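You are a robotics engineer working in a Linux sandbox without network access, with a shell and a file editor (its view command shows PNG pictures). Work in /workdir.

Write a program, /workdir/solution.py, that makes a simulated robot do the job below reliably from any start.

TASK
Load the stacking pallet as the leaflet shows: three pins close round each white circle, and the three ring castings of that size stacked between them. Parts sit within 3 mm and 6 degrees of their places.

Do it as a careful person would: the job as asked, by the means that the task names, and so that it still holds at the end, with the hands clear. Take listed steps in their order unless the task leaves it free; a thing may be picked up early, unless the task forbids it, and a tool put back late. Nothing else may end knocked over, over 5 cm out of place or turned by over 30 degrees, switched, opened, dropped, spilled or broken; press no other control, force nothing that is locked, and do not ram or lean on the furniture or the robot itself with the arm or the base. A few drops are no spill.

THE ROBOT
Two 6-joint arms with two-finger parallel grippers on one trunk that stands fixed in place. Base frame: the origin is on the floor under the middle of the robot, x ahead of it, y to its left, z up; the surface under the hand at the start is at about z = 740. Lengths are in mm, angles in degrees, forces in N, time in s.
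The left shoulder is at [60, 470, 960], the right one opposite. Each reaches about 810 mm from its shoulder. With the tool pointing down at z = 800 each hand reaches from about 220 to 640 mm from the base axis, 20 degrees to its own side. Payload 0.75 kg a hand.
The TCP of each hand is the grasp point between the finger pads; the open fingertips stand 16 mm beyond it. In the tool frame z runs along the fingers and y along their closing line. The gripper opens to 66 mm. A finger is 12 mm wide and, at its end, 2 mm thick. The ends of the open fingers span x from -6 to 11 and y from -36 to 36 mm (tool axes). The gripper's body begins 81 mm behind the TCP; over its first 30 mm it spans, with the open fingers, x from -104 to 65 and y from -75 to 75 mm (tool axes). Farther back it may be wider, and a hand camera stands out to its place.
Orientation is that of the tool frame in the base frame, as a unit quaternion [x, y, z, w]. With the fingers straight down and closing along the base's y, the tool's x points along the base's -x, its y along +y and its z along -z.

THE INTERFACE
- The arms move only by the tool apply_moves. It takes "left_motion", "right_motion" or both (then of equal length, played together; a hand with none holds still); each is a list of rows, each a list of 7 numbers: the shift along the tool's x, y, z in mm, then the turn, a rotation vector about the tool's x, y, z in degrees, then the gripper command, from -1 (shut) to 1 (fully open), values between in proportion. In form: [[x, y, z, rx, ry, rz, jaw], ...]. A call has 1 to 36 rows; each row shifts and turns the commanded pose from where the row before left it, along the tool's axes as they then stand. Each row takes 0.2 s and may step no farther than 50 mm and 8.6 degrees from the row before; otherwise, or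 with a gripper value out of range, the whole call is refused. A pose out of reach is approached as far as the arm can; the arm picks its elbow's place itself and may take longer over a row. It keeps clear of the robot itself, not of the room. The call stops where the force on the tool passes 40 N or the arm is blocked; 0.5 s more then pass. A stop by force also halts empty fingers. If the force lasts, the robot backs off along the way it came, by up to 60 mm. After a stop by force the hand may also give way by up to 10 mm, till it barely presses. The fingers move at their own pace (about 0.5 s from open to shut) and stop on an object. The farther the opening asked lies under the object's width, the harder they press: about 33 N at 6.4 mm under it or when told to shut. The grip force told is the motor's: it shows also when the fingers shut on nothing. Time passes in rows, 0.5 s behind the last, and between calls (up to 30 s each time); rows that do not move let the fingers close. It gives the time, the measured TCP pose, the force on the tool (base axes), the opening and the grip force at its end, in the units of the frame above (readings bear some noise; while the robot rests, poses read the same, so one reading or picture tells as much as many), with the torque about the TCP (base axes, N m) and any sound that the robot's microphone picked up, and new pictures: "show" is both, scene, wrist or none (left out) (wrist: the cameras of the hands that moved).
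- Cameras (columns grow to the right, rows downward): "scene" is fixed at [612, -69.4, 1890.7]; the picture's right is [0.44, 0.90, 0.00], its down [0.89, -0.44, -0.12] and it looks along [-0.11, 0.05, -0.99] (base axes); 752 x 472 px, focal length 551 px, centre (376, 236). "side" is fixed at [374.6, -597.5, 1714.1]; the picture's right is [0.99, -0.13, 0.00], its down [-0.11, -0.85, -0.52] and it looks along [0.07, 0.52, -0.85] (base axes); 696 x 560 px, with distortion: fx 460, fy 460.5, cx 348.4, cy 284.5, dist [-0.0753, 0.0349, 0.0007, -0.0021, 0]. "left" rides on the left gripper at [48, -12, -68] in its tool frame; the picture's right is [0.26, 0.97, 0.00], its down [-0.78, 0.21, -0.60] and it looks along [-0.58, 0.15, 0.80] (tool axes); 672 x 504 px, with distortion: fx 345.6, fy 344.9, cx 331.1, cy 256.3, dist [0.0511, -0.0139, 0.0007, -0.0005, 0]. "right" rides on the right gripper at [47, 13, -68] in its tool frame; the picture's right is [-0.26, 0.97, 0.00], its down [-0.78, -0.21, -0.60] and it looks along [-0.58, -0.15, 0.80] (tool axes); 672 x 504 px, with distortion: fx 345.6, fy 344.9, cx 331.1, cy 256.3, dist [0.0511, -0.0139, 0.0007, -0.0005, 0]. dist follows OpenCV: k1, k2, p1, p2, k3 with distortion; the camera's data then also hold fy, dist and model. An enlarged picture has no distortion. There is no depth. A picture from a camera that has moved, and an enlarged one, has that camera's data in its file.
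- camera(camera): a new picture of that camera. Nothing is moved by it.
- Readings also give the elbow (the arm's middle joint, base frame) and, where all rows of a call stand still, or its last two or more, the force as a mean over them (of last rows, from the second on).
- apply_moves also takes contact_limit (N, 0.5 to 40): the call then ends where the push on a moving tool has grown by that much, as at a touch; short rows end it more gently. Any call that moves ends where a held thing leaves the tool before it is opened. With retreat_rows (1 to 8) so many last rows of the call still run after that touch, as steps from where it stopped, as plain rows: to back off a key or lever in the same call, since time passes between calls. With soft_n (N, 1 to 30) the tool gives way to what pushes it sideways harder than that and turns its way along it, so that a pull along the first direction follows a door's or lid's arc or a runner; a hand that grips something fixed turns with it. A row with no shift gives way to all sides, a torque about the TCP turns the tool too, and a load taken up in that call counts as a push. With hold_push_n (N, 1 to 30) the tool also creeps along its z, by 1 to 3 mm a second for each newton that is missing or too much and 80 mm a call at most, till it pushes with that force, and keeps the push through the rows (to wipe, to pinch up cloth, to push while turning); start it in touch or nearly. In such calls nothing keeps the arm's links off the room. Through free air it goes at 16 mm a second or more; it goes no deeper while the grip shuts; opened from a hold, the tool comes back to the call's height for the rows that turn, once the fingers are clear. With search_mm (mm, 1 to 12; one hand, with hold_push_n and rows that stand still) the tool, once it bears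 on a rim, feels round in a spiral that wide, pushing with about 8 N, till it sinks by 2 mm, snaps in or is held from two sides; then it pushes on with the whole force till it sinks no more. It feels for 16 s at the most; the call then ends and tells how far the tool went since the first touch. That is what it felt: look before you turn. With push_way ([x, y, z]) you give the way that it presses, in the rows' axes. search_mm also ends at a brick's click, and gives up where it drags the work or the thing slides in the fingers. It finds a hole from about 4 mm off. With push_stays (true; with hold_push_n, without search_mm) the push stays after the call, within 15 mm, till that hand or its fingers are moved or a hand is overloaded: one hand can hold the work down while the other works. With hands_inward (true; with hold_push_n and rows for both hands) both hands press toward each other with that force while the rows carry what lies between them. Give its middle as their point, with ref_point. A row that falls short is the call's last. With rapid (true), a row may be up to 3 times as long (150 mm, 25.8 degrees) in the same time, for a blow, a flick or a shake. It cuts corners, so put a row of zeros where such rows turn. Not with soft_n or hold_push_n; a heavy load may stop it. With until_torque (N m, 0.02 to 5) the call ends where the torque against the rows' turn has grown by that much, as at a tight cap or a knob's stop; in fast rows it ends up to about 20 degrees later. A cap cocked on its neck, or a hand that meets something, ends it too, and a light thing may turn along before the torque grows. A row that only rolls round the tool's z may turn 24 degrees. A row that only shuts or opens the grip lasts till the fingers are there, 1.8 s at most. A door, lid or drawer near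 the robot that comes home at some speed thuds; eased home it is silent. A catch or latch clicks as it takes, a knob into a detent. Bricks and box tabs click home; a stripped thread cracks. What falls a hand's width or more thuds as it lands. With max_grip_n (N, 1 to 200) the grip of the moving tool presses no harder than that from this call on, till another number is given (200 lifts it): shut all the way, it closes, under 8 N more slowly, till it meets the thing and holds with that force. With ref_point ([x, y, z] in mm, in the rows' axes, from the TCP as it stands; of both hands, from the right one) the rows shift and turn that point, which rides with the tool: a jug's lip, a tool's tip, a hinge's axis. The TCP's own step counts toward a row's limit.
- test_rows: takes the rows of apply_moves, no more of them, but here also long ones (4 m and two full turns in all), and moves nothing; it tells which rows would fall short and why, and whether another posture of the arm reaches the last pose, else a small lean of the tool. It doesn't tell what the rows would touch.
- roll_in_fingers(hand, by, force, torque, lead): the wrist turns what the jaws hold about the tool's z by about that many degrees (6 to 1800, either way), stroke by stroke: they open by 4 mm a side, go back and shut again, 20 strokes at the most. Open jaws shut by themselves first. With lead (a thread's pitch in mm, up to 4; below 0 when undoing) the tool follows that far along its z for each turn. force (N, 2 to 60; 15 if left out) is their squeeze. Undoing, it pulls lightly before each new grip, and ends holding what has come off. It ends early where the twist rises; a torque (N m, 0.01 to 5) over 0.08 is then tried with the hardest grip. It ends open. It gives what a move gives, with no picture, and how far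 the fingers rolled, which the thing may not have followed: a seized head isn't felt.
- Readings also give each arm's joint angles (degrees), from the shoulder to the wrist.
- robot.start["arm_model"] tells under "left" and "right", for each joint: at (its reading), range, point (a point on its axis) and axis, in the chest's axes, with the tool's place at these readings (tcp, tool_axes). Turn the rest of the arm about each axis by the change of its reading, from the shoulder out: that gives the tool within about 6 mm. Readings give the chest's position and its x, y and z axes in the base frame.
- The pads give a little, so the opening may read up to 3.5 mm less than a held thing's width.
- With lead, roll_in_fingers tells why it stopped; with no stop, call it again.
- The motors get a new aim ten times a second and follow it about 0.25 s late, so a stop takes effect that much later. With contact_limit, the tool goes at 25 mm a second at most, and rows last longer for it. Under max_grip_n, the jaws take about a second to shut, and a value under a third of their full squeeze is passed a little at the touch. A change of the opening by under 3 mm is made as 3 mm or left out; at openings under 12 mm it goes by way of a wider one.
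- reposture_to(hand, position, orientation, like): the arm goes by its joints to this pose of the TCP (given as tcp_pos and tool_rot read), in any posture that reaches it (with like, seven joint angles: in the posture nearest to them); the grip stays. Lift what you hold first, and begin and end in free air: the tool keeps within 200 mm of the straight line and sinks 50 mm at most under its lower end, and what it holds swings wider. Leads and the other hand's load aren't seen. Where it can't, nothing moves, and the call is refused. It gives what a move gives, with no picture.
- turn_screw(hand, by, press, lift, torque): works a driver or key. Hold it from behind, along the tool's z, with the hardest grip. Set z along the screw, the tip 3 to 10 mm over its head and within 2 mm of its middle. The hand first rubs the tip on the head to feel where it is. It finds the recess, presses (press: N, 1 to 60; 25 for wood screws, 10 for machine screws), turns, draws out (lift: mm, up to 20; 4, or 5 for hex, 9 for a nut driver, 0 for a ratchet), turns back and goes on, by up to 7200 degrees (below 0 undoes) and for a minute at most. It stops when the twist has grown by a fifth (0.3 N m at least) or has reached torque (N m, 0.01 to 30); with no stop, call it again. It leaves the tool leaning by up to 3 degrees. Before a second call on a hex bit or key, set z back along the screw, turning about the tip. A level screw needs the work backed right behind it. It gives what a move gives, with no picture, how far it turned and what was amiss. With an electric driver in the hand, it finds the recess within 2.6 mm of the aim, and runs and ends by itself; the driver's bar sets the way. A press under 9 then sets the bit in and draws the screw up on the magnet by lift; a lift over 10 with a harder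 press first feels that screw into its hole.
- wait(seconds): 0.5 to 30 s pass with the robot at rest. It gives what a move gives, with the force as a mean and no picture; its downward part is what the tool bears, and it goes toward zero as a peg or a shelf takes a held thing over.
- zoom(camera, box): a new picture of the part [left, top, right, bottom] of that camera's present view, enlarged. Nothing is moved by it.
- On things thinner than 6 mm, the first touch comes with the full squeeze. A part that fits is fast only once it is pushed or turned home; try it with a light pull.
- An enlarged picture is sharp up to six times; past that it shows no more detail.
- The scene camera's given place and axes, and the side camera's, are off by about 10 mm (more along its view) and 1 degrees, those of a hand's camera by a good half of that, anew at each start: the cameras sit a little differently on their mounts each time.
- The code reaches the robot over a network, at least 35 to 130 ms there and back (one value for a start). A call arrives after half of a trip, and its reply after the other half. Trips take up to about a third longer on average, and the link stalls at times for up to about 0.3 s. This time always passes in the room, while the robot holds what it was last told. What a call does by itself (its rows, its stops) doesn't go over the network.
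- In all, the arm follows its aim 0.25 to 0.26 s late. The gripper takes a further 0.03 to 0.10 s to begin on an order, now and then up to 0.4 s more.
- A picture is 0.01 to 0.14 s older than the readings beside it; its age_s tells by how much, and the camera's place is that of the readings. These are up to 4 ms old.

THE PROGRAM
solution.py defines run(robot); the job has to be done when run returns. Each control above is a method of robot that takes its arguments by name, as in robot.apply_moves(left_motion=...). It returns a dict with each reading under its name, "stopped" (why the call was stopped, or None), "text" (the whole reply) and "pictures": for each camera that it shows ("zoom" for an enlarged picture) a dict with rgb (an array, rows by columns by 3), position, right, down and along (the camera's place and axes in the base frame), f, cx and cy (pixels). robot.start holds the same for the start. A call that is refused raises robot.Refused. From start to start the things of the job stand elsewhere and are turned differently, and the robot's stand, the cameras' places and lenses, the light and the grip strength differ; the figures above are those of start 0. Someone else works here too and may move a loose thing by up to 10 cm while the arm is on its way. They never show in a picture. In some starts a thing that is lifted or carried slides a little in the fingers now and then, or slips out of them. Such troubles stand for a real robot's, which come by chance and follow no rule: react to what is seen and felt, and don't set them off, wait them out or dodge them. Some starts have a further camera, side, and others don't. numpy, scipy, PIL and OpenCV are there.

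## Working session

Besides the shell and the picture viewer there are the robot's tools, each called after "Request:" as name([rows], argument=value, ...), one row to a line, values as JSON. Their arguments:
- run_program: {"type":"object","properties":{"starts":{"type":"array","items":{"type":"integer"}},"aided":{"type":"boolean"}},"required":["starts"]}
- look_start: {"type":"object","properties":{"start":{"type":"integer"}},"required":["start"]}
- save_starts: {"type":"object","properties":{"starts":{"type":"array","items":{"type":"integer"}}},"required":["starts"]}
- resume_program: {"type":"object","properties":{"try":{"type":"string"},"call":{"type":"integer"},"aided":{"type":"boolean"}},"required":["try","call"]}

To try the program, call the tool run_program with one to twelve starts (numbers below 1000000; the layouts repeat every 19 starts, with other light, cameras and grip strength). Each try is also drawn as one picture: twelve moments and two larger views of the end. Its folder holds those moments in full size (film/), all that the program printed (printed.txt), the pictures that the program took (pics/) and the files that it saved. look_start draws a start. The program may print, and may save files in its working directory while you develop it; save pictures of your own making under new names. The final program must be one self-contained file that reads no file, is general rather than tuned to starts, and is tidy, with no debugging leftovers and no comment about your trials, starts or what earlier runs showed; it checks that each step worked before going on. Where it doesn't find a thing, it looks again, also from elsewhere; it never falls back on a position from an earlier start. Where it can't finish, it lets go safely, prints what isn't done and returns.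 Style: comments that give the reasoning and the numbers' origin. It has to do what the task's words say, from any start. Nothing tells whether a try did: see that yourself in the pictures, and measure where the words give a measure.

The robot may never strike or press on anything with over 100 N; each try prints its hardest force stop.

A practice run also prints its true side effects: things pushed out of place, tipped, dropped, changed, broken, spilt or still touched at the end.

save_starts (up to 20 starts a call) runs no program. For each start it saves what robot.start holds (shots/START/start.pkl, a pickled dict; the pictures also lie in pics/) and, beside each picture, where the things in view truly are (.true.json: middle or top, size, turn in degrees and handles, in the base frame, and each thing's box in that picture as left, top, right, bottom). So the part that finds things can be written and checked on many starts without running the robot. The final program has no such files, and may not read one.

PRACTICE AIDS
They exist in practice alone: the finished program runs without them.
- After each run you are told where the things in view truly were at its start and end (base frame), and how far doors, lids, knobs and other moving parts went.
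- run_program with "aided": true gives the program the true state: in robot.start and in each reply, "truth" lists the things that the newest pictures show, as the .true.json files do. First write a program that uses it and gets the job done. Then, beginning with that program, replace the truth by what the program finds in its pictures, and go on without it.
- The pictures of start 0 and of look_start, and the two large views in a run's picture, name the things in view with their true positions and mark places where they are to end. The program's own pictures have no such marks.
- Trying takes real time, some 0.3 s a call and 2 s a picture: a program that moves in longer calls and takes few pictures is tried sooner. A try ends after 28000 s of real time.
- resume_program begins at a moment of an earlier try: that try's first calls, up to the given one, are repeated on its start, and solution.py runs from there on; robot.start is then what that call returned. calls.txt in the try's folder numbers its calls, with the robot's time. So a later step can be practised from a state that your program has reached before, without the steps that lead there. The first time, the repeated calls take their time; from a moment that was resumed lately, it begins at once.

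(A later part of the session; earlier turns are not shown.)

```bash
cd /workdir && cat arm.py
```

```text
# ----------------------------------------------------------------------------
# An arm: soft joints with friction, and readings that are a little off.
# ----------------------------------------------------------------------------

class Trouble(Exception):
    """A step did not work; the message says what was seen or felt. lost_at: where a pin was last, if one has gone."""

    def __init__(self, message, lost_at=None):
        super().__init__(message)
        self.lost_at = lost_at


TROUBLES = (Trouble, ValueError, cv2.error)  # the latter two come of a picture with nothing in it to fit

MAX_OPENING = 66.0
EMPTY_OPENING = 5.0  # the thinnest thing held, a small ring's wall, reads about 10
PARK_RADIUS, PARK_Z = 220.0, 1040.0  # from the shoulder's axis; and about as high as the hands begin
# Over the pins, with 16 mm for a held pin to slide or a fallen one to stand on its spigot, and 11 for the readings' error.
SAFE_Z = PINS_TOP_Z + 27
MOST_ROWS, ROW_MM, ROW_DEGREES = 36, 49.0, 8.3  # a call's limits, the last two less some room for rounding


def tool_axes(heading, tilt):
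    """Fingers down, leaning `tilt` toward `heading`; the closing line stays level, the camera trails."""
    return rot(Z * heading) @ rot(Y * (np.pi - tilt))


def tilt_of(tool):
    return np.arctan2(-tool[2, 0], -tool[2, 2])


class Arm:
    def __init__(self, robot, name):
        self.robot, self.name = robot, name
        model = robot.start["arm_model"][name]
        points = np.array(model["point"])
        self.shoulder = points[1] + robot.start["chest position"]
        self.outward = np.sign(self.shoulder[1])
        self.links = norm(np.diff([points[1], points[3], points[5], model["tcp"]], axis=0))
        self.hull = hull_of(hand_points(MAX_OPENING, -self.outward))
        self.take_readings(robot.start)
        # The shoulder's reading counts from the upper arm's main tube, not from the line to the elbow.
        self.shoulder_limit = np.radians(model["range"][1][1] - model["at"][1]) + self.joints(self.read)[1]

        self.jaw = MAX_OPENING
        self.part, self.hold = None, None  # the kind of part in the fingers, and the tool's pose in its frame
        self.leaflet = None
        self.eye = inv(Picture(robot.start["pictures"][name]).pose) @ self.read  # tool to camera

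        # Rows are relative to the commanded pose, which isn't told, so it is tracked here.
        self.aim, self.in_step = None, False
        self.trim = np.zeros(6)  # what each joint's lead turned out to need beyond the expected
        self.side = np.zeros(6)  # which way each joint last moved, -1 to 1

        # A Kalman filter learns from every picture how the true pose differs from the read one (see error_terms).
        # The terms' sizes add up to what is given for the robot: 2 to 6 degrees and some millimetres.
        sigma = np.r_[np.radians([2.5] * 6 + [1.5] * 4 + [2.0] * 3), np.diag(spread(1.0, 8.0)) ** 0.5,
                      np.diag(spread(0.7, 3.0)) ** 0.5, np.diag(spread(0.3, 1.0)) ** 0.5]
        self.error, self.error_covariance = np.zeros(len(sigma)), np.diag(sigma ** 2)
        self.last_seen = self.read

    def take_readings(self, reply):
        self.read = pose(Rotation.from_quat(reply[self.name + "_tool_rot"]).as_matrix(), reply[self.name + "_tcp_pos"])
        self.opening = reply[self.name + "_opening"]
        self.angles = reply[self.name + "_joint angles"]
        self.force = np.array(reply[self.name + "_contact_force"])  # DEV

    @property
    def load(self):
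        return 0.0 if self.part is None else self.part.mass

    # -- Kinematics: waist, shoulder, elbow, and a wrist whose three axes meet.

    def joints(self, T):
        """The joint angles for a pose, or for an array of poses."""
        upper, fore, hand = self.links
        w = T[..., :3, 3] - T[..., :3, 2] * hand - self.shoulder
        d = np.minimum(norm(w), upper + fore - 0.01)
        line = np.arctan2(norm(w[..., :2]), w[..., 2])
        a = line - np.arccos((upper ** 2 + d * d - fore ** 2) / (2 * upper * d))
        b = line + np.arccos((fore ** 2 + d * d - upper ** 2) / (2 * fore * d))
        waist = np.arctan2(w[..., 1], w[..., 0])
        side = np.stack([-np.sin(waist), np.cos(waist), 0 * waist], -1)
        along = np.stack([np.sin(b) * np.cos(waist), np.sin(b) * np.sin(waist), np.cos(b)], -1)
        R = np.stack([np.cross(side, along), side, along], -2) @ T[..., :3, :3]
        return np.stack([waist, a, b - a, np.arctan2(R[..., 1, 2], R[..., 0, 2]), np.arccos(np.clip(R[..., 2, 2], -1, 1)),
                         np.arctan2(R[..., 2, 1], -R[..., 2, 0])], -1)

    def chain(self, q):
        """The tool's pose, and the turn and shift (base axes, at the TCP) that each joint gives it."""
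        T, axes, points = shift(self.shoulder), [], []
        for angle, axis, length in zip(q, (Z, Y, Y, Z, Y, Z), (0, *self.links[:2], 0, 0, self.links[2])):
            axes.append(T[:3, :3] @ axis)
            points.append(T[:3, 3])
            T = T @ pose(rot(axis * angle), 0) @ shift(Z * length)
        return T, np.vstack([np.transpose(axes), np.cross(axes, T[:3, 3] - np.array(points)).T])

    def strain(self, T):
        """0 for an easy pose, 1 at the end of what the arm moves well in, 1.4 at the end of what it can do.

        The terms keep it from the joints' stops, from a stretched elbow or straight wrist, and from its own base.
        """
        _, shoulder, elbow, forearm, wrist, hand = np.degrees(self.joints(T)).T
        return np.max([0 * elbow, (55 - elbow) / 30, 1 + (shoulder - np.degrees(self.shoulder_limit) + 4) / 10,
                       (elbow - 135) / 15, (40 - wrist) / 22, (wrist - 105) / 15, (abs(forearm) - 60) / 55,
                       (abs(hand) - 100) / 45, (300 - norm((T[..., :3, 3] - self.shoulder)[..., :2]).T) / 80], axis=0).T

    # -- Read and true poses

    def error_terms(self, T):
        """What may part the true pose from the read one, as columns of turn and shift at the TCP.

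        An offset of each joint; the give of the pitch joints under the arm's weight and under a load;
        the place of the arm's base; that of the tool on the wrist; and a local remainder.
        """
        q = self.joints(T)
        J = self.chain(q)[1]
        upper, fore, hand = np.sin(q[1]), np.sin(q[1] + q[2]), np.hypot(T[0, 2], T[1, 2])
        weight = J[:, [1, 1, 2, 4]] * [upper, fore, fore, hand]
        load = J[:, [1, 2, 4]] * [upper + fore, fore, hand] * self.load / 2
        base, tool = adjoint(shift(self.shoulder - T[:3, 3])), adjoint(pose(T[:3, :3], 0))
        return np.hstack([J, weight, load, base, tool, np.eye(6)])

    def to_true(self, T):
        e = self.error_terms(T) @ self.error
        return pose(rot(e[:3]) @ T[:3, :3], T[:3, 3] + e[3:])

    def to_read(self, T):
        guess = T
        for _ in range(3):
            e = self.error_terms(guess) @ self.error
            guess = pose(rot(-e[:3]) @ T[:3, :3], T[:3, 3] - e[3:])
        return guess

    def rough_reads(self, tools):
        """As to_read for a smooth series of poses, from the errors at five of them."""
        marks = np.unique(np.linspace(0, len(tools) - 1, 5).astype(int))
        errors = np.array([self.error_terms(T) @ self.error for T in tools[marks]])
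        e = np.column_stack([np.interp(np.arange(len(tools)), marks, column) for column in errors.T])
        reads = tools.copy()
        reads[:, :3, :3] = Rotation.from_rotvec(-e[:, :3]).as_matrix() @ tools[:, :3, :3]
        reads[:, :3, 3] -= e[:, 3:]
        return reads

    @property
    def tool(self):
        return self.to_true(self.read)

    @property
    def camera(self):
        return self.tool @ inv(self.eye)

    def doubt(self, part):
        """How unsure the camera's pose is, as the covariance of the part's pose in its own frame."""
        # The remainder drifts as the arm moves: about 1 mm and 0.3 degrees over a hand's width.
        moved = difference(self.last_seen, self.read)
        way = min(norm(moved[3:]) / 100 + norm(moved[:3]) / 0.5, 3.0)
        self.error_covariance[-6:, -6:] += spread(0.3, 1.0) * (way + 0.02)
        self.last_seen = self.read
        H = self.error_terms(self.read)
        return carried(inv(part) @ shift(self.tool[:3, 3]), H @ self.error_covariance @ H.T)

    def learn(self, part, fit, part_doubt=0.0):
        """Take in that the part, whose pose is known to within part_doubt, was seen at fit.pose."""
        seen, expected = part @ inv(fit.pose) @ self.eye, self.tool
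        surprise = np.r_[rotvec(seen[:3, :3] @ expected[:3, :3].T), seen[:3, 3] - expected[:3, 3]]
        # The readings' own steps are 0.1 degrees and 0.1 mm.
        noise = carried(shift(-expected[:3, 3]) @ part, fit.covariance + part_doubt) + spread(0.1, 0.15)
        H, P = self.error_terms(self.read), self.error_covariance
        gain = P @ H.T @ np.linalg.inv(H @ P @ H.T + noise)
        self.error, self.error_covariance = self.error + gain @ surprise, P - gain @ H @ P

    def bearing(self, point):
        return np.arctan2(*(point - self.shoulder)[1::-1])

    def overview(self, point, heading, tilt):
        """A pose from which the camera has some 70 mm round a point in view, clear of the fingers.

        For a far point the hand stays back: in a stretched arm the joints' friction reads as a great force.
        """
        T = pose(tool_axes(heading, tilt), point) @ shift(-Z * 160)
        poses = [shift(-around(back, np.degrees(self.bearing(point)))) @ T for back in range(0, 121, 20)]
        return min(poses, key=lambda U: max(self.strain(self.to_read(U)), 0.8))

    def look(self):
        pic = Picture(self.robot.camera(camera=self.name)["pictures"][self.name])
        # The pads give, so round a part the fingers stand a little wider than they read.
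        hide_fingers(pic, self.eye, self.opening + 2 * (self.part is not None))
        return pic

    # -- Moving

    def lead(self, q):
        """By how much the command must differ from the joints' place, for weight and for friction (measured).

        The friction is taken at three quarters of its size: falling short is soon mended, overshooting swings on.
        """
        upper, fore, hand = np.sin(q[1]), np.sin(q[1] + q[2]), np.sin(q[1] + q[2] + q[4])
        own = np.array([0, 0.5 + 1.1 * upper, 0.55 * fore, 0, 0, 0])
        extra = np.array([0, 0.64 * (upper + fore) + 0.42 * hand, 0.74 * fore + 0.5 * hand, 0, 3.0 * hand, 0])
        friction = np.array([0.22, 0.33 + 0.33 * abs(upper), 0.27, 0.08, 0.0, 0.1])
        return np.radians(friction * self.side - own - extra * self.load) + self.trim

    def send(self, rows):
        """Play rows; False if the call was cut short."""
        command = 2 * self.jaw / MAX_OPENING - 1
        for k in range(0, len(rows), MOST_ROWS):
            motion = [[*map(float, row), command] for row in rows[k:k + MOST_ROWS]]
            try:
                reply = self.robot.apply_moves(**{self.name + "_motion": motion})
                self.take_readings(reply)
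                cut = reply["stopped"] or "short" in reply["text"]
                self.reply = reply  # DEV
                if cut: print("CUT", self.name, str(reply["stopped"])[:90], [l for l in reply["text"].split("\n") if "short" in l], self.opening, self.read[:3, 3])  # DEV
            except self.robot.Refused:
                cut = True
                print("REFUSED")  # DEV
            empty = self.part is not None and self.opening < EMPTY_OPENING
            if cut or empty:
                self.aim, self.in_step = None, False
            if empty:
                lost, self.part = self.part, None
                message = "the %s slipped out of the %s hand" % (lost.name, self.name)
                raise Trouble(message, self.tool[:3, 3] if lost is PIN else None)
            if cut:
                return False
        return True

    def take_command(self):
        """Give an absolute command, a little above where the tool is; after it the commanded pose is known."""
        q = self.joints(shift(Z * 3) @ self.read)
        self.trim = np.zeros(6)
        self.aim = self.chain(q + self.lead(q))[0]
        position, orientation = self.aim[:3, 3].tolist(), Rotation.from_matrix(self.aim[:3, :3]).as_quat().tolist()
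        try:
            self.take_readings(self.robot.reposture_to(hand=self.name, position=position, orientation=orientation,
                                                       like=list(self.angles)))
        except self.robot.Refused:
            print("REFUSED reposture")  # DEV
            # The estimate will do until the next travel.
            return
        self.in_step = True
        self.retrim()

    def retrim(self):
        q = self.joints(self.read)
        self.trim = self.trim + wrap(self.joints(self.aim) - q) - self.lead(q)

    def follow(self, path, free=True):
        """Lead the tool through these read poses, one a row.

        free: nothing is touched at the end, so what is missing there belongs to the next move's lead.
        """
        before = self.joints(self.read)
        if self.aim is None:
            # After a stop the command is set back to about where the tool is.
            self.aim = self.chain(before + self.lead(before))[0]
        rows = []
        if self.strain(np.array(path)).max() > 1.4: print("STRAIN", self.name, self.strain(np.array(path)).max(), np.degrees(self.joints(path[self.strain(np.array(path)).argmax()])), path[-1][:3, 3])  # DEV
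        for T in path:
            q = self.joints(T)
            self.side = np.clip(self.side + wrap(q - before) / np.radians(0.15), -1, 1)
            before, aim = q, self.chain(q + self.lead(q))[0]
            whole = difference(self.aim, aim)
            for left in range(int(max(norm(whole[3:]) / ROW_MM, np.degrees(norm(whole[:3])) / ROW_DEGREES)) + 1, 0, -1):
                # Tiny rows drift; in whole tenths the robot plays exactly what is tracked here.
                step = difference(self.aim, aim) / left
                rows.append(np.round(np.r_[step[3:], np.degrees(step[:3])], 1))
                self.aim = self.aim @ pose(rot(np.radians(rows[-1][3:])), rows[-1][:3])
        if not self.send(rows + [np.zeros(6)]):
            raise Trouble("the %s arm was stopped on its way" % self.name)
        if free:
            self.retrim()

    def line(self, T, speed=15.0, free=True):
        """Straight to a true pose, at about `speed` mm a row, easing out so that the joints don't coast on."""
        start, goal = self.read, self.to_read(T)
        step = difference(start, goal)
        n = int(max(norm(step[3:]), norm(step[:3]) * 300) / speed * 1.3) + 1
        self.follow([start @ twist(step * np.sin(np.pi / 2 * k / n)) for k in range(1, n + 1)], free)

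    def offset(self, T, point):
        """How far a point of the tool is from where it would be at T (base axes)."""
        return apply(self.tool, point) - apply(T, point)

    def settle(self, T, point, within, speed, tries=4):
        """Go to a true pose in free air and correct until the point is `within` mm of its place across."""
        for _ in range(tries):
            self.line(T, speed)
            d = self.offset(T, point)
            if norm(d[:2]) < within and abs(d[2]) < 3 and norm(difference(self.tool, T)[:3]) < np.radians(1.2):
                break

    def touch_down(self, T):
        """Lower the tool to a true pose, and on until it rests on something: 5 mm of trailing are about 2 N."""
        for depth in (6, 10, 14, 18):
            self.line(shift(-Z * depth) @ T, 4, free=False)
            print("  touch", depth, self.offset(T, GRIP_POINT))  # DEV
            if self.offset(T, GRIP_POINT)[2] + depth > 5:
                break

    def grip(self, opening):
        self.jaw = opening
        self.send([np.zeros(6)])

    def let_go(self, opening):
        """Open the fingers. In the same row the command drops its lead for load and push, or the hand would spring."""
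        self.part, self.jaw, self.side = None, opening, np.zeros(6)
        self.follow([self.read], free=False)

    def outer_points(self, T):
        """The corners of the hand and of what it holds, for a pose or an array of poses."""
        points = self.hull if self.part is None else np.vstack([self.hull, apply(inv(self.hold), self.part.hull)])
        return points @ T[..., :3, :3].swapaxes(-1, -2) + T[..., None, :3, 3]

    def lowest(self, T):
        return self.outer_points(T)[:, 2].min()

    def into_leaflet(self, T):
        """How far the hand would have to draw back to keep 20 mm from the leaflet."""
        if self.leaflet is None:
            return np.zeros(T.shape[:-2])
        x, y, z = np.moveaxis(apply(inv(self.leaflet), self.outer_points(T)), -1, 0)
        beside = np.maximum(abs(y) - LEAFLET_HALF - 20, 0)
        return np.max(x + 20 - z / np.tan(LEAFLET_SLOPE) - 3 * beside, axis=-1, initial=0)

    def raised(self, T):
        return shift(Z * max(SAFE_Z - self.lowest(T), 0)) @ T

    def backed(self, T):
        """Leaning 30 degrees at most and drawn back along the fingers to above the pins, so the camera sees the place."""
        T = T @ pose(rot(Y * (tilt_of(T) - np.clip(tilt_of(T), -np.pi / 6, np.pi / 6))), 0)
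        return T @ shift(Z * max(SAFE_Z - self.lowest(T), 0) / T[2, 2])

    def travel(self, T):
        """To a true pose: straight up to above the pins, over by the joints, and straight down."""
        if not self.in_step:
            if self.lowest(self.tool) < SAFE_Z - 10:
                self.line(self.raised(self.tool))
            self.take_command()
        corners = [self.read] + [self.to_read(U) for U in (self.raised(self.tool), self.raised(T), T)]
        floor = min(self.lowest(corners[1]), self.lowest(corners[2]))
        path = []
        for leg, (A, B) in enumerate(zip(corners, corners[1:])):
            a, b, step = self.joints(A), self.joints(B), difference(A, B)
            # Eased in and out, at under 200 mm and 30 degrees a second: the soft arm keeps to such a path.
            rows = max(norm(step[3:]) / 30, np.degrees(np.abs(b - a).max()) / 5)
            n = int(rows * 1.3) + 2 if rows > 0.05 else 0
            for share in (1 - np.cos(np.pi * np.arange(1, n + 1) / max(n, 1))) / 2:
                if leg == 1:
                    U = self.chain(a + (b - a) * share)[0]
                    U = shift(Z * max(floor - self.lowest(U), 0)) @ U
                    path.append(shift(-X * min(self.into_leaflet(U), norm(step[3:]) * min(share, 1 - share))) @ U)
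                else:
                    path.append(A @ twist(step * share))
        if path:
            self.follow(path)

    def park(self):
        """Folded and swung 60 degrees outward: clear of the other arm, and of the scene camera's view of the mat."""
        bearing = self.outward * 60
        place = self.shoulder * [1, 1, 0] + around(PARK_RADIUS, bearing) + Z * PARK_Z
        if norm(self.read[:3, 3] - place) > 30:
            self.travel(self.to_true(pose(tool_axes(np.radians(bearing), 0), place)))
```

```bash
cd /workdir && head -30 runs/032_start69/calls.txt | cut -c1-200; wc -l runs/032_start69/calls.txt; cat runs/032_start69/printed.txt | tail; grep -n reposture runs/032_start69/calls.txt | cut -c1-200; cat devhook.py
```

```text
1 0.8 s reposture_to
2 7.8 s apply_moves
3 8.6 s reposture_to
4 14.2 s apply_moves
5 14.2 s camera
6 20.8 s apply_moves
7 20.9 s camera
8 27.4 s apply_moves
9 33.7 s apply_moves
10 33.9 s camera
11 40.8 s apply_moves
12 40.9 s camera
13 40.9 s zoom
14 56.4 s apply_moves
15 58.4 s apply_moves
16 58.4 s camera
17 61.5 s apply_moves
18 61.5 s camera
19 63.8 s apply_moves
20 64.8 s apply_moves
21 65.8 s apply_moves
22 66.7 s apply_moves
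23 67.7 s apply_moves
24 69.8 s apply_moves
25 69.9 s camera
26 75.7 s apply_moves
27 75.8 s camera
28 78.6 s apply_moves
29 78.7 s camera
30 80.7 s apply_moves
526 runs/032_start69/calls.txt
1:1 0.8 s reposture_to
3:3 8.6 s reposture_to
276:276 553.2 s reposture_to


import pickle, time
np.set_printoptions(precision=1, suppress=True, linewidth=200)
LOG = []
def note(tag, arm=None, pic=None, **kw):
    if arm is not None:
        kw.update(arm=arm.name, read=arm.read, tool=arm.tool, eye=arm.eye, opening=arm.opening)
    if pic is not None:
        kw.update(key=pic.key, last=getattr(pic, 'last', None))
    LOG.append(dict(tag=tag, **kw))
    pickle.dump(LOG, open('log.pkl', 'wb'))
_init = Picture.__init__
def _init2(self, data):
    _init(self, data); self.key = int(np.asarray(data['rgb'])[::7, ::7].astype(np.int64).sum())
Picture.__init__ = _init2
TRUTH = [None]
DROPS = {'pin': 0, 'ring': 0, 'stack': 0, 'lean': 0}
def dev_start(robot):
    global RNG
    RNG = np.random.default_rng(int(robot.start["left_tcp_pos"][0] * 10))
    cam = robot.camera
    def camera(**kw):
        r = cam(**kw); TRUTH[0] = r.get("truth"); return r
    try: robot.camera = camera
    except Exception as e: print("no hook", e)
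def dev_truth(job, arm):
    if TRUTH[0] is not None:
        arm.look()
        near = sorted(TRUTH[0], key=lambda t: norm(np.array(t["centre"]) - arm.tool[:3, 3]))[:1]
        dprint("  TRUE", [(t["name"], t["centre"], t.get("tilt")) for t in near], apply(arm.tool @ inv(arm.hold), PIN_MIDDLE))
COUNT = {"pin": 0, "ring": 0, "stack": 0, "lean": 0}
def dev_drop(job, arm):
    kind = "pin" if arm.part is PIN else "ring"
    if COUNT[kind] >= DROPS[kind] or RNG.random() > 0.5 or abs(tilt_of(arm.hold)) > 0.85: return
    COUNT[kind] += 1
    up = RNG.uniform(0, 50); side = RNG.uniform(0, 120) if up > 15 else 0
    arm.line(arm.raised(shift(Z * up) @ arm.tool) if side else shift(Z * up) @ arm.tool, 15)
    way = job.bench.pallet[:3, 3] - arm.tool[:3, 3]; way[2] = 0
    if side: arm.line(shift(side * way / norm(way)) @ arm.tool, 15)
    print("FAKE DROP", arm.part.name, arm.tool[:3, 3])
    part, arm.part = arm.part, None
    arm.grip(arm.opening + 8); arm.part = part; arm.grip(0)
def dev_drop2(job, arm):
    if COUNT['stack'] >= DROPS['stack'] or RNG.random() > 0.3: return
    COUNT['stack'] += 1
    print("FAKE DROP in stack", arm.part.name, arm.tool[:3, 3])
    part, arm.part = arm.part, None
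    arm.grip(min(arm.opening + 8, 66)); arm.line(shift(Z * 40) @ arm.tool, 8); arm.part = part; arm.grip(0)
def dev_drop3(job, arm, site):
    if arm.part is PIN or site.kind != 'free' or COUNT['lean'] >= DROPS['lean'] or RNG.random() > 0.6: return
    b, r = job.bench, arm.part.radius
    for _ in range(60):
        kind = RNG.integers(3)
        if kind == 0: p = apply(b.block, rot(Z * np.pi / 2 * RNG.integers(4)) @ [62 + RNG.uniform(-0.5, 0.8) * r, RNG.uniform(-62, 62), 0])
        elif kind == 1: p = apply(b.pallet, [-76 - RNG.uniform(-0.2, 0.8) * r, RNG.uniform(-170, 180), 0])
        else:
            others = [(q, s) for q, s in b.things if q is not PIN and s.kind == 'free']
            if not others: continue
            q, s = others[RNG.integers(len(others))]
            p = b.place_of(s) + around(q.radius + RNG.uniform(0, 0.8) * r, RNG.uniform(0, 360))
        if not 380 < norm((p - arm.shoulder)[:2]) < 640 or p[0] < 290 or p[0] > 640: continue
        T = flat_pose(p[0], p[1], 850, arm.bearing(p)) @ arm.hold
        if arm.strain(arm.to_read(arm.raised(T))) < 1: break
    else: return
    COUNT['lean'] += 1
    arm.travel(arm.raised(T))
    print("FAKE DROP lean", ('block', 'pallet', 'ring')[kind], arm.part.name, p[:2])
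    part, arm.part = arm.part, None
    arm.grip(min(arm.opening + 8, 66)); arm.part = part; arm.grip(0)

def dev_more(job, part, site):
    if TRUTH[0] is None: return
    note("more")
    for view in job.bench.near_views(job.bench.place_of(site), (0, 45, -45)):
        job.bench.see_stacked([view], part, site)
    note("enough")

import sys as _sys
_SEEN = set()
def _line(code, line):
    if code.co_filename.endswith('solution.py'):
        with open('lines.txt', 'a') as f: f.write(_SRC[line - 1].strip() + '\n')
    return _sys.monitoring.DISABLE
_start = dev_start
def dev_start(robot):
    global _SRC
    _start(robot)
    try:
        _SRC = open('solution.py').read().split('\n')
        _sys.monitoring.use_tool_id(1, 'cov'); _sys.monitoring.register_callback(1, _sys.monitoring.events.LINE, _line); _sys.monitoring.set_events(1, _sys.monitoring.events.LINE)
    except Exception as e: print('no coverage', e)

import builtins
def dprint(*a, **k):
    with open('dev.txt', 'a') as f: builtins.print(*a, file=f, **k)
    if str(a[0]).split()[0:1] in (['CUT'], ['STRAIN'], ['RETRY'], ['NOT'], ['END'], ['FAKE'], ['GUESS'], ['REFUSED'], ['unload'], ['RECENTRE']): builtins.print(*a, **k)
def print(*a, **k):
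    with open('dev.txt', 'a') as f: builtins.print(*a, file=f, **k)
    builtins.print(*a, **k)
```

```bash
cd /workdir && cat job.py
```

```text
# ----------------------------------------------------------------------------
# The bench: what stands where, kept up to date from pictures.
# ----------------------------------------------------------------------------

# A place where a part is or is to be. Its kind, and what `at` then holds:
#   "block", "pallet": the hole's number      "free": the middle of the top (a ring, or a pin on its spigot)
#   "stack": circle and level                 "lying": the middle of a pin's top, its heading and its lean
#   "leaning": the middle of the top of a ring that has fallen onto something, and its turn about x and y
Site = namedtuple("Site", "kind at")

HOLE_SITES = [Site("pallet", k) for k in range(len(HOLES))] + [Site("block", k) for k in range(len(BLOCK_HOLES))]

# The leaflet's order: the pins round circles 1, 2 and 3, then the large, medium and small rings.
STEPS = [(PIN, site) for site in HOLE_SITES[:9]]
STEPS += [(ring, Site("stack", (ring.size, level))) for ring in RINGS for level in range(3)]

PIN_MIDDLE = -Z * PIN_LENGTH / 2

# For searching the whole table in enlarged pictures, which are 320 mm wide and so overlap by more than a part's size.
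TILES = [np.array([x, y, TABLE_Z]) for x in range(300, 900, 220) for y in range(-550, 551, 220)]


def yaw_of(T):
    return np.arctan2(T[1, 0], T[0, 0])


def lying_site(middle, heading, lean=np.pi / 2):
    return Site("lying", (*(middle - apply(leaning(heading, lean), PIN_MIDDLE)), heading, lean))


def lies_flat(site):
    return site.kind == "lying" and site.at[4] == np.pi / 2


class Bench:
    def __init__(self, robot, arms):
        self.robot, self.arms = robot, arms
        self.pallet = self.block = None
        self.mounts = {}  # the fixed cameras' poses in the pallet's frame
        # (part, site) of all that isn't in a hand. Each pin is looked for in its hole before it is taken.
        self.things = [(PIN, site) for site in HOLE_SITES if site.kind == "block"]
        self.lost = []  # where the pins that aren't accounted for were last

    def place_of(self, site):
        """The middle of the top of a part at this site."""
        if site.kind == "block":
            return apply(self.block, BLOCK_HOLES[site.at] + Z * PIN_ABOVE)
        if site.kind == "pallet":
            return apply(self.pallet, HOLES[site.at] + Z * PIN_ABOVE)
        if site.kind == "stack":
            return apply(self.pallet, CIRCLES[site.at[0]] + Z * RING_H * (site.at[1] + 1))
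        return np.array(site.at[:3])

    def pose_of(self, site):
        if site.kind == "leaning":
            return pose(rot([*site.at[3:], 0]), site.at[:3])
        return shift(self.place_of(site)) @ (leaning(*site.at[3:]) if site.kind == "lying" else np.eye(4))

    def middle_of(self, site):
        """The middle of a pin at this site."""
        return apply(self.pose_of(site), PIN_MIDDLE)

    def count(self, part):
        return sum(thing is part for thing, _ in self.things)

    def empty_holes(self):
        return [site for site in HOLE_SITES if (PIN, site) not in self.things]

    def slabs(self):
        return (self.pallet, PALLET_BOX), (self.block, BLOCK_BOX)

    def floor(self, point):
        """The height of the mat, the pallet, the block or a ring under this point."""
        tops = [T[2, 3] for T, box in self.slabs() if box_gap(apply(inv(T), point)[:2], box) == 0]
        tops += [self.place_of(site)[2] for part, site in self.things
                 if part is not PIN and part.bore < norm((point - self.place_of(site))[:2]) < part.radius]
        return max(tops, default=TABLE_Z)

    def ground(self, without=None):
        """What a hand has to keep clear of, save the part at this site."""
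        pins, rings = [], []
        for part, site in self.things:
            if site == without:
                continue
            if site.kind == "lying":
                pins += list(apply(self.pose_of(site), np.outer(np.arange(4, PIN_LENGTH, 7), -Z)) + Z * PIN_R)
            elif part is PIN:
                pins.append(self.place_of(site))
            else:
                rings.append((part, self.place_of(site)))
        # Two clamps hold the pallet's far edge; their size is from enlarged pictures.
        clamps = [apply(self.pallet, corners_of([[60, y - 16], [106, y + 16]]) + Z * 14) for y in (-143, 154)]
        trunk = corners_of([[0, -800], [185, 800]]) + Z * (TABLE_Z + 180)  # with the room that the arms keep from it
        return Ground([apply(T, corners_of(box)) for T, box in self.slabs()] + [trunk, *clamps], pins, rings)

    def set_block(self, T):
        """The block looks the same every quarter turn; its holes keep their numbers by the nearest of these."""
        yaw = yaw_of(T)
        if self.block is not None:
            yaw = yaw_of(self.block) + wrap(4 * (yaw - yaw_of(self.block))) / 4
        self.block = flat_pose(*T[:2, 3], TABLE_Z + BLOCK_H, yaw)

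    def lose(self, site, message):
        """Strike off the pin at this site; the Trouble returned sets off the search for it."""
        self.things.remove((PIN, site))
        return Trouble(message, self.middle_of(site))

    def clear_for(self, arm):
        for other in self.arms:
            if other is not arm:
                other.park()

    def hide_things(self, pic, camera, but=None, nearer=False):
        """A copy of the picture without what the parts cover, save the one at this site (nearer: only pins before it)."""
        pic = pic.copy()
        reach = norm(self.place_of(but)[:2] - camera[:2, 3]) if nearer else np.inf
        for part, site in self.things:
            before = norm(self.place_of(site)[:2] - camera[:2, 3]) - 2 * PIN_R < reach
            if site != but and before and (part is PIN or not nearer):
                showing = PIN_ABOVE / PIN_LENGTH if site in HOLE_SITES else 1
                for piece in part.pieces:
                    pic.hide(apply(inv(camera) @ self.pose_of(site), piece * [1, 1, showing]))
        return pic

    # -- From afar

    def zoom(self, name, pic, camera, point, half):
        """An enlarged picture that shows `half` mm round a point; None if that is out of view."""
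        p = apply(inv(camera), point)
        uv, w = pic.project(p), half * pic.f[0] / p[2]
        if not pic.visible(uv, -w / 2):
            return None
        box = np.r_[np.maximum(uv - w, 0), np.minimum(uv + w, pic.size)].astype(int).tolist()
        return Picture(self.robot.zoom(camera=name, box=box)["pictures"]["zoom"])

    def fixed_camera(self, name, pic):
        """A fixed camera's true pose, from the pallet's holes and circles in an enlarged picture."""
        due = name not in self.mounts and self.pallet is not None
        near = self.zoom(name, pic, pic.pose, self.pallet[:3, 3], 210) if due else None
        if near is not None:
            # Its given pose is off by about 1 degree and 10 mm: allow twice that.
            prior = inv(near.pose) @ self.pallet
            T = match_holes(near, prior, spread(2, 20), HOLES)
            if T is not None:
                fit = fit_pallet(near, T, prior, carried(inv(prior), spread(1.5, 25)), HOLES)
                print("  camera", name, fit.hits, round(fit.share, 2))  # DEV
                if fit.hits > 100:
                    self.mounts[name] = inv(fit.pose)
        return self.pallet @ self.mounts[name] if name in self.mounts else pic.pose

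    def fixed_views(self):
        """The fixed cameras' names, pictures and poses, with both arms out of the way."""
        for name in ("scene", "side"):
            if name in self.robot.start["pictures"]:
                self.clear_for(None)
                pic = Picture(self.robot.camera(camera=name)["pictures"][name])
                note("far", None, pic, camera=self.fixed_camera(name, pic), P=self.pallet)  # DEV
                yield name, pic, self.fixed_camera(name, pic)

    def far_views(self):
        """Pictures of the table, each with its camera's pose; the later ones are for what the first one misses."""
        for _, pic, camera in self.fixed_views():
            yield pic, camera
        for arm in self.arms:
            self.clear_for(arm)
            for bearing in -arm.outward * np.array([0, 25, 50]):
                place = arm.shoulder * [1, 1, 0] + around(420, bearing) + Z * (TABLE_Z + 300)
                arm.travel(pose(tool_axes(np.radians(bearing), 0.6), place))
                yield arm.look(), arm.camera

    def close_ups(self, points):
        """Enlarged pictures of 160 mm round each point, less all known parts; each with its camera's pose and the point."""
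        for name, pic, camera in self.fixed_views():
            for point in points:
                self.clear_for(None)
                near = self.zoom(name, pic, camera, np.r_[point[:2], TABLE_Z], 160)
                if near is not None:
                    note("lying", None, near, camera=camera, point=point, truth=TRUTH[0], P=self.pallet, B=self.block)  # DEV
                    yield self.hide_things(near, camera), camera, point

    def locate_pallet(self):
        for pic, camera in self.far_views():
            self.pallet = find_pallet(pic, camera)
            if self.pallet is not None:
                return
        raise Trouble("the pallet is not to be seen")

    def survey(self):
        """Find the block and the loose rings anew, looking on until all are accounted for."""
        others = [(part, site) for part, site in self.things if part is PIN or site.kind == "stack"]
        stacked = [part.size for part, _ in others if part is not PIN]
        rings, block_seen = [], False
        for pic, camera in self.far_views():
            if self.arms[0].leaflet is None:
                self.arms[0].leaflet = self.arms[1].leaflet = find_leaflet(pic, camera)
            if not block_seen:
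                block, score = find_block(pic, camera, [450, 0], 450, self.pallet)
                block_seen = score > 0.6
                if block_seen:
                    self.set_block(block)
            rings += [(size, p) for size, p in find_rings(pic, camera) if all(norm(p - q) > 50 for _, q in rings)]
            print("  survey", round(score, 2), [(size, *p[:2].round().tolist()) for size, p in rings])  # DEV
            if block_seen and np.bincount(stacked + [size for size, _ in rings], minlength=3).min() >= 3:
                break
        if self.block is None:
            raise Trouble("the block with the pins is not to be seen")
        self.things = others + [(RINGS[size], Site("free", (*p[:2], TABLE_Z + RING_H))) for size, p in rings]

    # -- By the hands' cameras

    def calibrate(self, arm, anchor):
        """Find the hand's camera by the fingers, and the arm's errors by the pallet.

        anchor: first move the pallet, known to some 20 mm from afar, to where this arm finds it.
        """
        self.clear_for(arm)
        for circle, up, tilt in ((1 - arm.outward, 150, 0.3), (1, 200, 0.45), (1 - arm.outward, 110, 0.5)):
            centre = CIRCLES[int(circle)]
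            place = apply(self.pallet, centre)
            heading = arm.bearing(place)
            arm.travel(pose(tool_axes(heading, tilt), place + Z * up - rot(Z * heading) @ X * 60))
            pic = Picture(self.robot.camera(camera=arm.name)["pictures"][arm.name])
            fingers = find_fingers(pic, arm.opening, arm.eye)
            if fingers.share < 0.6:
                continue
            arm.eye = fingers.pose
            hide_fingers(pic, arm.eye, arm.opening)
            prior, doubt = inv(arm.camera) @ self.pallet, spread(3, 25)
            T = match_holes(pic, prior, doubt, HOLES)
            fit = None if T is None else fit_pallet(pic, T, prior, doubt, HOLES)
            print("first", arm.name, round(fingers.share, 2), fit and (fit.hits, round(fit.share, 2)))  # DEV
            note("first", arm, pic, P=self.pallet)  # DEV
            if fit is not None and fit.share > 0.6 and fit.hits > 120:
                if anchor:
                    self.pallet = shift((apply(arm.camera @ fit.pose, centre) - place) * [1, 1, 0]) @ self.pallet
                arm.doubt(self.pallet)
                arm.learn(self.pallet, fit)
                return
        raise Trouble("the %s hand's camera does not find its fingers and the pallet" % arm.name)

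    def near_views(self, point, turns):
        """Pictures of a place, each with its arm: by the hand that gets there most easily, turned by so many degrees."""
        for turn in np.radians(turns):
            views = [(arm, arm.overview(point, arm.bearing(point) + turn, tilt))
                     for arm in self.arms for tilt in (0.15, 0.35, 0.55)]
            # Having to stay back from the place counts as strain too.
            strains = [arm.strain(arm.to_read(T)) + arm.into_leaflet(T) + (norm(T[:3, 3] - point) - 160) / 200
                       for arm, T in views]
            if min(strains) < 1.3:
                arm, T = views[np.argmin(strains)]
                self.clear_for(arm)
                arm.jaw = MAX_OPENING
                arm.travel(T)
                pic = arm.look()
                self.see_holder(arm, pic, point)
                yield arm, pic

    def see_held(self, arm, pic):
        """Measure how the part sits in the fingers."""
        if arm.part is PIN:
            fit = find_held_pin(pic, arm.eye, arm.hold)
        else:
            fit = find_held_ring(pic, arm.eye, arm.part.size, arm.hold)
        d = difference(arm.eye @ inv(arm.hold), fit.pose)  # DEV
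        print("  held", fit.hits, round(fit.share, 2), np.degrees(d[:2]), d[3:], "SLID" * int(norm(d[3:]) > 4))  # DEV
        note("held", arm, pic, hold=arm.hold, part=arm.part.name, fit=fit.pose, truth=TRUTH[0])  # DEV
        if fit.share > 0.6:
            arm.hold = inv(fit.pose) @ arm.eye

    def see_pallet(self, arm, pic):
        """Correct the arm's pose by the pallet; False if that isn't seen."""
        pic = self.hide_things(pic, arm.camera)
        for piece in arm.part.pieces if arm.part is not None else []:
            pic.hide(apply(arm.eye @ inv(arm.hold), piece))
        holes = HOLES[[site.at for site in self.empty_holes() if site.kind == "pallet"]]
        prior, doubt = inv(arm.camera) @ self.pallet, 4 * arm.doubt(self.pallet)
        T = match_holes(pic, prior, doubt, holes)
        fit = fit_pallet(pic, prior if T is None else T, prior, doubt, holes, (14, 7, 3, 2) if T is None else (6, 3, 2))
        seen = fit.share > 0.55 and fit.hits > 25
        before = arm.tool  # DEV
        if seen:
            arm.learn(self.pallet, fit)
        d = difference(before, arm.tool)  # DEV
        print("  pallet", T is not None, fit.hits, round(fit.share, 2), np.degrees(d[:3]), d[3:])  # DEV
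        note("pallet", arm, pic, P=self.pallet, hold=arm.hold, part=arm.part and arm.part.name, free=np.packbits(pic.free), prior=prior, doubt=doubt, holes=holes)  # DEV
        return seen

    def see_block(self, arm, pic, search):
        """Correct the block's pose and the arm's by the block's edges; with `search` also if it has been moved."""
< truncated lines 292-696 >
...       gripped = arm.tool
        arm.line(shift(Z * 30) @ gripped, 6, free=False)
        print("  lifted", arm.opening, arm.tool[:3, 3] - gripped[:3, 3])  # DEV
        if arm.tool[2, 3] < gripped[2, 3] + 15:
            # A pin that cants in its hole only wedges harder when pulled.
            arm.line(shift(-Z * 3) @ gripped, 4, free=False)
            self.release(arm, site)
            raise Trouble("the %s sticks" % part.name)
        arm.retrim()
        bench.see_held(arm, arm.look())
        dev_drop(self, arm); dev_drop3(self, arm, site)  # DEV
        return True

    def close_on(self, arm, part, hold, site, place):
        print("  grip at", place[:3, :3].T @ arm.offset(place @ hold, GRIP_POINT))  # DEV
        arm.grip(0)
        if abs(arm.opening - part.opening(hold)) > 5:  # the pads give by up to 3.5 mm
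            print("  opening", arm.opening)  # DEV
            arm.grip(part.opening(hold, self.gap(site, True)))
            message = "the fingers did not close on the %s" % part.name
            raise self.bench.lose(site, message) if part is PIN else Trouble(message)
        self.bench.things.remove((part, site))
        arm.part, arm.hold = part, inv(place) @ arm.tool
        # Closing has drawn hand and part together along the closing line. It also swings a ring that is
        # held by its curved wall, until the pads lie on its diameter (measured: to within 1 mm of this).
        pads = apply(arm.hold, GRIP_POINT)
        arm.hold[1, 3] += apply(hold, GRIP_POINT)[1] - pads[1]
        if part.by_wall(hold):
            arm.hold[0, 3] += 3.5 * tilt_of(hold) - 0.6 - pads[0]

    def sight(self, arm):
        """Measure the held part and the pallet in one picture."""
        pic = arm.look()
        self.bench.see_held(arm, pic)
        self.bench.see_pallet(arm, pic)

    def bottom(self, arm, place):
        """Where the middle of the held part's underside is, from where it would be at this place."""
        return arm.offset(place @ arm.hold, apply(inv(arm.hold), -Z * arm.part.height))

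    def hover(self, arm, place, up):
        arm.settle(shift(Z * up) @ place @ arm.hold, apply(inv(arm.hold), -Z * arm.part.height), 1.2, 4, 3)

    def slide(self, arm, place, command, wanted):
        """Slide the lightly touching part toward `wanted` (mm from the place); returns the new command (likewise)."""
        step = 0.8 * (wanted - self.bottom(arm, place)) * [1, 1, 0]
        goal = np.r_[np.clip((command + step)[:2], -8, 8), command[2]]
        arm.follow([arm.to_read(shift(at) @ place @ arm.hold) for at in np.linspace(command, goal, 4)], free=False)
        return goal

    def insert_pin(self, arm, place):
        """Feel the spigot into the hole below and push the pin home; True if it went in.

        The hole takes the spigot from about 1.2 mm off and the joints' friction makes the hand wander as much.
        So the spigot is set down lightly (8 mm of the soft arm's command are about 3 N) and slid over the hole.
        """
        mouth = shift(Z * SPIGOT_LENGTH) @ place
        self.hover(arm, mouth, 5)
        # Pressing down makes the arm creep forward by about a millimetre.
        command = -0.8 * place[:3, 0] - 8.5 * Z
        arm.line(shift(command) @ mouth @ arm.hold, 3, free=False)
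        for step in range(12):
            now = self.bottom(arm, mouth)
            print("  feel", place[:3, :3].T @ now)  # DEV
            if now[2] > 4:
                return False  # it touched too early: it has slid in the fingers, or stands on something
            # On the hole's chamfer the spigot reads down to 2.8 mm deep. The full push comes only once it goes on sinking.
            if now[2] < -3.3:
                arm.line(shift([*now[:2] / 2, -14]) @ mouth @ arm.hold, 4, free=False)
                print("  push", place[:3, :3].T @ self.bottom(arm, mouth))  # DEV
                if self.bottom(arm, mouth)[2] < -7:
                    arm.line(shift([*now[:2] / 2, -5]) @ place @ arm.hold, 4, free=False)
                    print("  home", place[:3, :3].T @ self.bottom(arm, mouth))  # DEV
                    return self.bottom(arm, mouth)[2] < -10
            # Aim at the middle first, then on a widening spiral round it.
            command = self.slide(arm, mouth, command, around(0.3 * step, 137.5 * step))
        return False

    def stack_ring(self, arm, place, drop):
        """Lower the ring between the pins, whose cones guide it from 4 mm off, and centre it; True if it went down."""
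        mouth = pose(place[:3, :3], [*place[:2, 3], PINS_TOP_Z + RING_H])
        self.hover(arm, mouth, 6)
        print("  over", place[:3, :3].T @ self.bottom(arm, mouth))  # DEV
        arm.line(shift(-Z * 12) @ mouth @ arm.hold, 3, free=False)
        print("  cones", place[:3, :3].T @ self.bottom(arm, mouth))  # DEV
        if self.bottom(arm, mouth)[2] > -4:
            return False
        dev_drop2(self, arm)  # DEV
        command = Z * (drop if drop > 2 else -4)
        for _ in range(2):
            arm.line(shift(command) @ place @ arm.hold, 4, free=False)
            print("  down", place[:3, :3].T @ self.bottom(arm, place), round(drop, 1))  # DEV
            if self.bottom(arm, place)[2] < drop + 3:
                break
            command = command - Z * 5
        else:
            return False
        self.centre(arm, place, command)
        return True

    def centre(self, arm, place, command):
        """Slide the ring to the middle: toward the gaps between the pins it has more play than the 3 mm allowed."""
        for _ in range(5):
            if norm(self.bottom(arm, place)[:2]) < 0.9:
                break
            command = self.slide(arm, place, command, np.zeros(3))
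            print("  centre", place[:3, :3].T @ self.bottom(arm, place))  # DEV
        print("  let go", self.bottom(arm, place), command)  # DEV

    def release(self, arm, site):
        self.bench.things.append((arm.part, site))
        before = arm.tool  # DEV
        arm.let_go(arm.part.opening(arm.hold, self.gap(site, False)))
        print("  sprang", arm.offset(before, GRIP_POINT))  # DEV
        arm.line(arm.raised(arm.tool), 10)

    def true_up(self, views, part, site):
        """Check a stacked ring, and centre it again if letting go has nudged it."""
        bench = self.bench
        # A millimetre is kept for the pictures' error; less, once centring has proved no better than that.
        for allowed in (2.0, 2.0, 2.3, 2.6, np.inf):
            off = bench.see_stacked(views, part, site)
            if off is None:
                # It was felt to go down between the pins, so it is there unless it shows elsewhere.
                print("NOT SEEN IN PLACE")  # DEV
                bench.survey()
                if bench.count(part) > 3:
                    bench.things.remove((part, site))
                    raise Trouble("the %s is not between its pins" % part.name)
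                return
            if norm(off) < allowed:
                break
            move = self.route(part, [entry for entry in part.holds if part.by_wall(entry[0])], [site], [site], [])
            print("RECENTRE", part.name, site.at, off, "cost %.1f" % move.cost)  # DEV
            if np.isinf(move.cost):
                break
            self.shift_ring(move.arm, part, move.hold, site, off)
            views = bench.views_of(move.arm, site)
        if norm(off) > 3:
            print("Not done: a %s lies %.1f mm from its place" % (part.name, norm(off)))

    def shift_ring(self, arm, part, hold, site, off):
        """Take a stacked ring by its wall, `off` from its place, and slide it there without lifting it."""
        bench = self.bench
        bench.clear_for(arm)
        arm.jaw = part.opening(hold, self.gap(site, True))
        place, drop = self.turned(arm, part, hold, site, True)
        for T in (arm.backed(place @ hold), shift(Z * (drop + 26)) @ place @ hold):
            arm.travel(T)
            pic = arm.look()
            bench.see_pallet(arm, pic)
        # Seen from here, the arm's own error drops out.
        seen = bench.see_stacked([(arm, pic)], part, site)
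        lies = shift(off if seen is None else seen) @ place
        arm.settle(shift(Z * (RING_H + 2)) @ lies @ hold, GRIP_POINT, 1.0, 4)
        arm.line(shift(Z * max(drop, 4)) @ lies @ hold, 3, free=False)
        self.close_on(arm, part, hold, site, lies)
        self.centre(arm, place, self.bottom(arm, place) * [1, 1, 0] - Z * 4)
        self.release(arm, site)

    def set_down(self, arm, site):
        """Set the part down on the mat. That it is there is checked as it is picked up again."""
        place = self.turned(arm, arm.part, arm.hold, site, False)[0]
        arm.travel(shift(Z * 25) @ place @ arm.hold)
        self.bench.see_held(arm, arm.look())
        self.hover(arm, place, 10)
        arm.touch_down(place @ arm.hold)
        dev_truth(self, arm)  # DEV
        self.release(arm, site)

    def put(self, arm, site):
        """Bring the held part to a site."""
        if site.kind in ("free", "lying"):
            return self.set_down(arm, site)
        part = arm.part
        place, drop = self.turned(arm, part, arm.hold, site, False)
        # A ring hides much of the pallet; from higher up more of it shows.
        arm.travel(shift(Z * 50 * (part is not PIN)) @ arm.backed(place @ arm.hold))
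        self.sight(arm)
        for _ in range(4):
            place, drop = self.turned(arm, part, arm.hold, site, False)
            up = SPIGOT_LENGTH + 12 if part is PIN else PINS_TOP_Z + RING_H + 12 - place[2, 3]
            arm.travel(shift(Z * up) @ place @ arm.hold)
            self.sight(arm)
            if self.insert_pin(arm, place) if part is PIN else self.stack_ring(arm, place, drop):
                break
            print("RETRY")  # DEV
            arm.line(shift(Z * up) @ place @ arm.hold, 6)
            self.sight(arm)
        else:
            raise Trouble("the %s does not go into its place" % part.name)
        self.release(arm, site)
        if part is not PIN:
            self.true_up(self.bench.views_of(arm, site), part, site)
        elif not any(self.bench.see_pin(*view, site) for view in self.bench.views_of(arm, site)):
            raise self.bench.lose(site, "the pin does not stand in its hole")

    def unload(self, arm):
        """Set down what the hand holds, at the easiest rest."""
        ground, here = self.bench.ground(), arm.tool[:3, 3]
        rests = {site: 0.0 for site in self.rests(arm.part)}
        if arm.part is PIN:
            for extra, sites in zip((3.0, 6.0), self.mat_rests(here)):
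                rests.update(dict.fromkeys(sites, extra))
        for site in rests:
            rests[site] += self.stance(arm, ground, arm.part, arm.hold, site, False, 1.45).cost
        site = min(rests, key=rests.get)
        print("unload", site.kind, np.array(site.at))  # DEV
        self.put(arm, site)

    def recover(self, part, target):
        """Empty the hands and find everything anew."""
        bench = self.bench
        for arm in self.arms:
            if arm.part is not None:
                self.unload(arm)
        bench.survey()
        if bench.lost:
            bench.find_lost_pins()
        if part is not PIN and bench.count(part) < 3 and (part, target) not in bench.things:
            # A ring that slips out over the pins may fall between them.
            if bench.see_stacked(bench.near_views(bench.place_of(target), (0, 40, -40)), part, target) is None:
                bench.find_fallen_ring(part)
            else:
                print("GUESS in the stack")  # DEV
                bench.things.append((part, target))
                self.true_up(bench.near_views(bench.place_of(target), (0, 40, -40)), part, target)

    def fill(self, part, target):
        """One step of the leaflet: bring such a part to the target."""
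        self.setbacks, upset = 0, False
        for _ in range(MOST_MOVES):
            try:
                if upset:
                    self.recover(part, target)
                    upset = False
                if (part, target) in self.bench.things:
                    return
                move = self.next_move(part, target)
                if self.pick(move.arm, part, move.hold, move.source):
                    self.put(move.arm, move.target)
            except TROUBLES as trouble:
                print("Setback:", trouble)
                if not isinstance(trouble, Trouble): import traceback; print("NOT A TROUBLE", traceback.format_exc())  # DEV
                self.setbacks, upset = self.setbacks + 1, True
                if getattr(trouble, "lost_at", None) is not None:
                    self.bench.lost.append(trouble.lost_at)
                if self.setbacks > MOST_SETBACKS:
                    break
        raise Trouble("no %s came to its place" % part.name)

    def look_round(self):
        """Find the pallet, the arms' errors and the parts."""
        for _ in range(3):
            try:
                self.bench.locate_pallet()
                for arm in self.arms:
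                    self.bench.calibrate(arm, arm is self.arms[0])
                return self.bench.survey()
            except TROUBLES as trouble:
                print("Setback:", trouble)
        raise Trouble("the things of the job were not found")

    def work(self):
        self.look_round()
        for part, target in STEPS:
            self.fill(part, target)

    def lay_down_here(self, arm):
        """The last resort for a part that has found no rest: lower it until it bears on something, and only then open."""
        start = arm.tool
        for depth in np.arange(8, arm.lowest(start) - TABLE_Z + 24, 8):
            arm.line(shift(-Z * depth) @ start, 4, free=False)
            if arm.tool[2, 3] - start[2, 3] + depth > 8:
                break
        arm.let_go(arm.part.opening(arm.hold, RELEASE_GAP))

    def finish(self):
        """Empty the hands, take them clear of the work, and tell what is not done."""
        for arm in self.arms:
            for action in (self.unload, self.lay_down_here):
                with suppress(*TROUBLES):
                    if arm.part is not None:
                        action(arm)
            # A stop on the way up leaves the arm backed off, so a second try starts from free air.
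            for _ in range(2):
                with suppress(Trouble):
                    arm.park()
        for part, site in STEPS:
            if (part, site) not in self.bench.things:
                circle = site.at // 3 if part is PIN else site.at[0]
                print("Not done: a %s is missing at circle %d" % (part.name, circle + 1))


def run(robot):
    dev_start(robot)  # DEV
    job = Job(robot)
    try:
        job.work()
    except Trouble as trouble:
        print("Stopped:", trouble)
    job.finish()
    print("END", sum(step in job.bench.things for step in STEPS))  # DEV
```

```bash
cd /workdir && sed -n 255,285p runs/032_start69/calls.txt; ls runs/032_start69/pics | sed -n 1,400p | awk 'NR%2==0' | tr '\n' ' ' | cut -c1-3000; for s in 67 68 69 70 71 72 73 74 75 76 77 78; do echo $s $(grep -c reposture runs/032_start$s/calls.txt) $(grep -c Setback runs/032_start$s/printed.txt); done
```

```text
255 504.0 s apply_moves
256 505.6 s apply_moves
257 507.1 s apply_moves
258 508.1 s apply_moves
259 510.6 s apply_moves
260 510.7 s camera
261 514.0 s apply_moves
262 514.1 s camera
263 533.0 s apply_moves
264 538.8 s apply_moves
265 538.9 s camera
266 541.4 s apply_moves
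267 541.5 s camera
268 543.1 s apply_moves
269 544.0 s apply_moves
270 545.0 s apply_moves
271 546.6 s apply_moves
272 547.5 s apply_moves
273 549.6 s apply_moves
274 549.7 s camera
275 552.4 s apply_moves
276 553.2 s reposture_to
277 558.2 s apply_moves
278 558.2 s camera
279 561.0 s apply_moves
280 563.0 s apply_moves
281 563.9 s apply_moves
282 567.5 s apply_moves
283 576.8 s apply_moves
284 584.3 s apply_moves
285 584.3 s camera
000_left.png 000_right.png 000_scene.png 000_side.png 007_scene.png 010_left.png 015_right.png 018_scene.png 019_zoom.png 023_left.png 026_left.png 034_left.png 037_left.png 039_left.png 050_left.png 053_left.png 055_left.png 060_left.png 063_left.png 065_left.png 073_left.png 076_left.png 078_left.png 086_left.png 089_left.png 091_left.png 104_left.png 109_right.png 112_right.png 117_right.png 121_right.png 123_right.png 134_right.png 137_right.png 139_right.png 143_right.png 146_right.png 148_right.png 155_right.png 158_right.png 160_right.png 164_right.png 167_right.png 169_right.png 179_right.png 181_right.png 183_right.png 188_right.png 190_right.png 192_right.png 204_right.png 206_right.png 208_right.png 213_right.png 215_right.png 217_right.png 225_right.png 227_right.png 229_right.png 233_right.png 235_right.png 238_right.png 245_right.png 249_left.png 251_left.png 257_left.png 259_left.png 261_left.png 272_left.png 274_left.png 277_left.png 282_left.png 284_left.png 286_left.png 299_left.png 301_left.png 305_right.png 307_right.png 314_right.png 318_right.png 326_left.png 328_left.png 336_left.png 338_left.png 340_left.png 349_left.png 353_right.png 355_right.png 361_right.png 363_right.png 365_right.png 374_right.png 378_left.png 380_left.png 385_left.png 388_left.png 390_left.png 401_left.png 406_right.png 408_right.png 410_right.png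 421_right.png 423_right.png 428_left.png 430_left.png 435_left.png 437_left.png 446_right.png 448_right.png 453_right.png 456_right.png 458_right.png 464_right.png 467_right.png 469_right.png 476_right.png 478_right.png 480_right.png 490_right.png 494_left.png 496_left.png 501_left.png 503_left.png 512_right.png 514_right.png 521_right.png 523_right.png 525_right.png 536_right.png 540_left.png 542_left.png 548_left.png 551_left.png 560_right.png 563_right.png 568_right.png 570_right.png 572_right.png 578_right.png 
67 2 0
68 3 1
69 3 0
70 2 0
71 4 3
72 4 3
73 2 0
74 2 0
75 2 1
76 2 0
77 2 0
78 3 1
```

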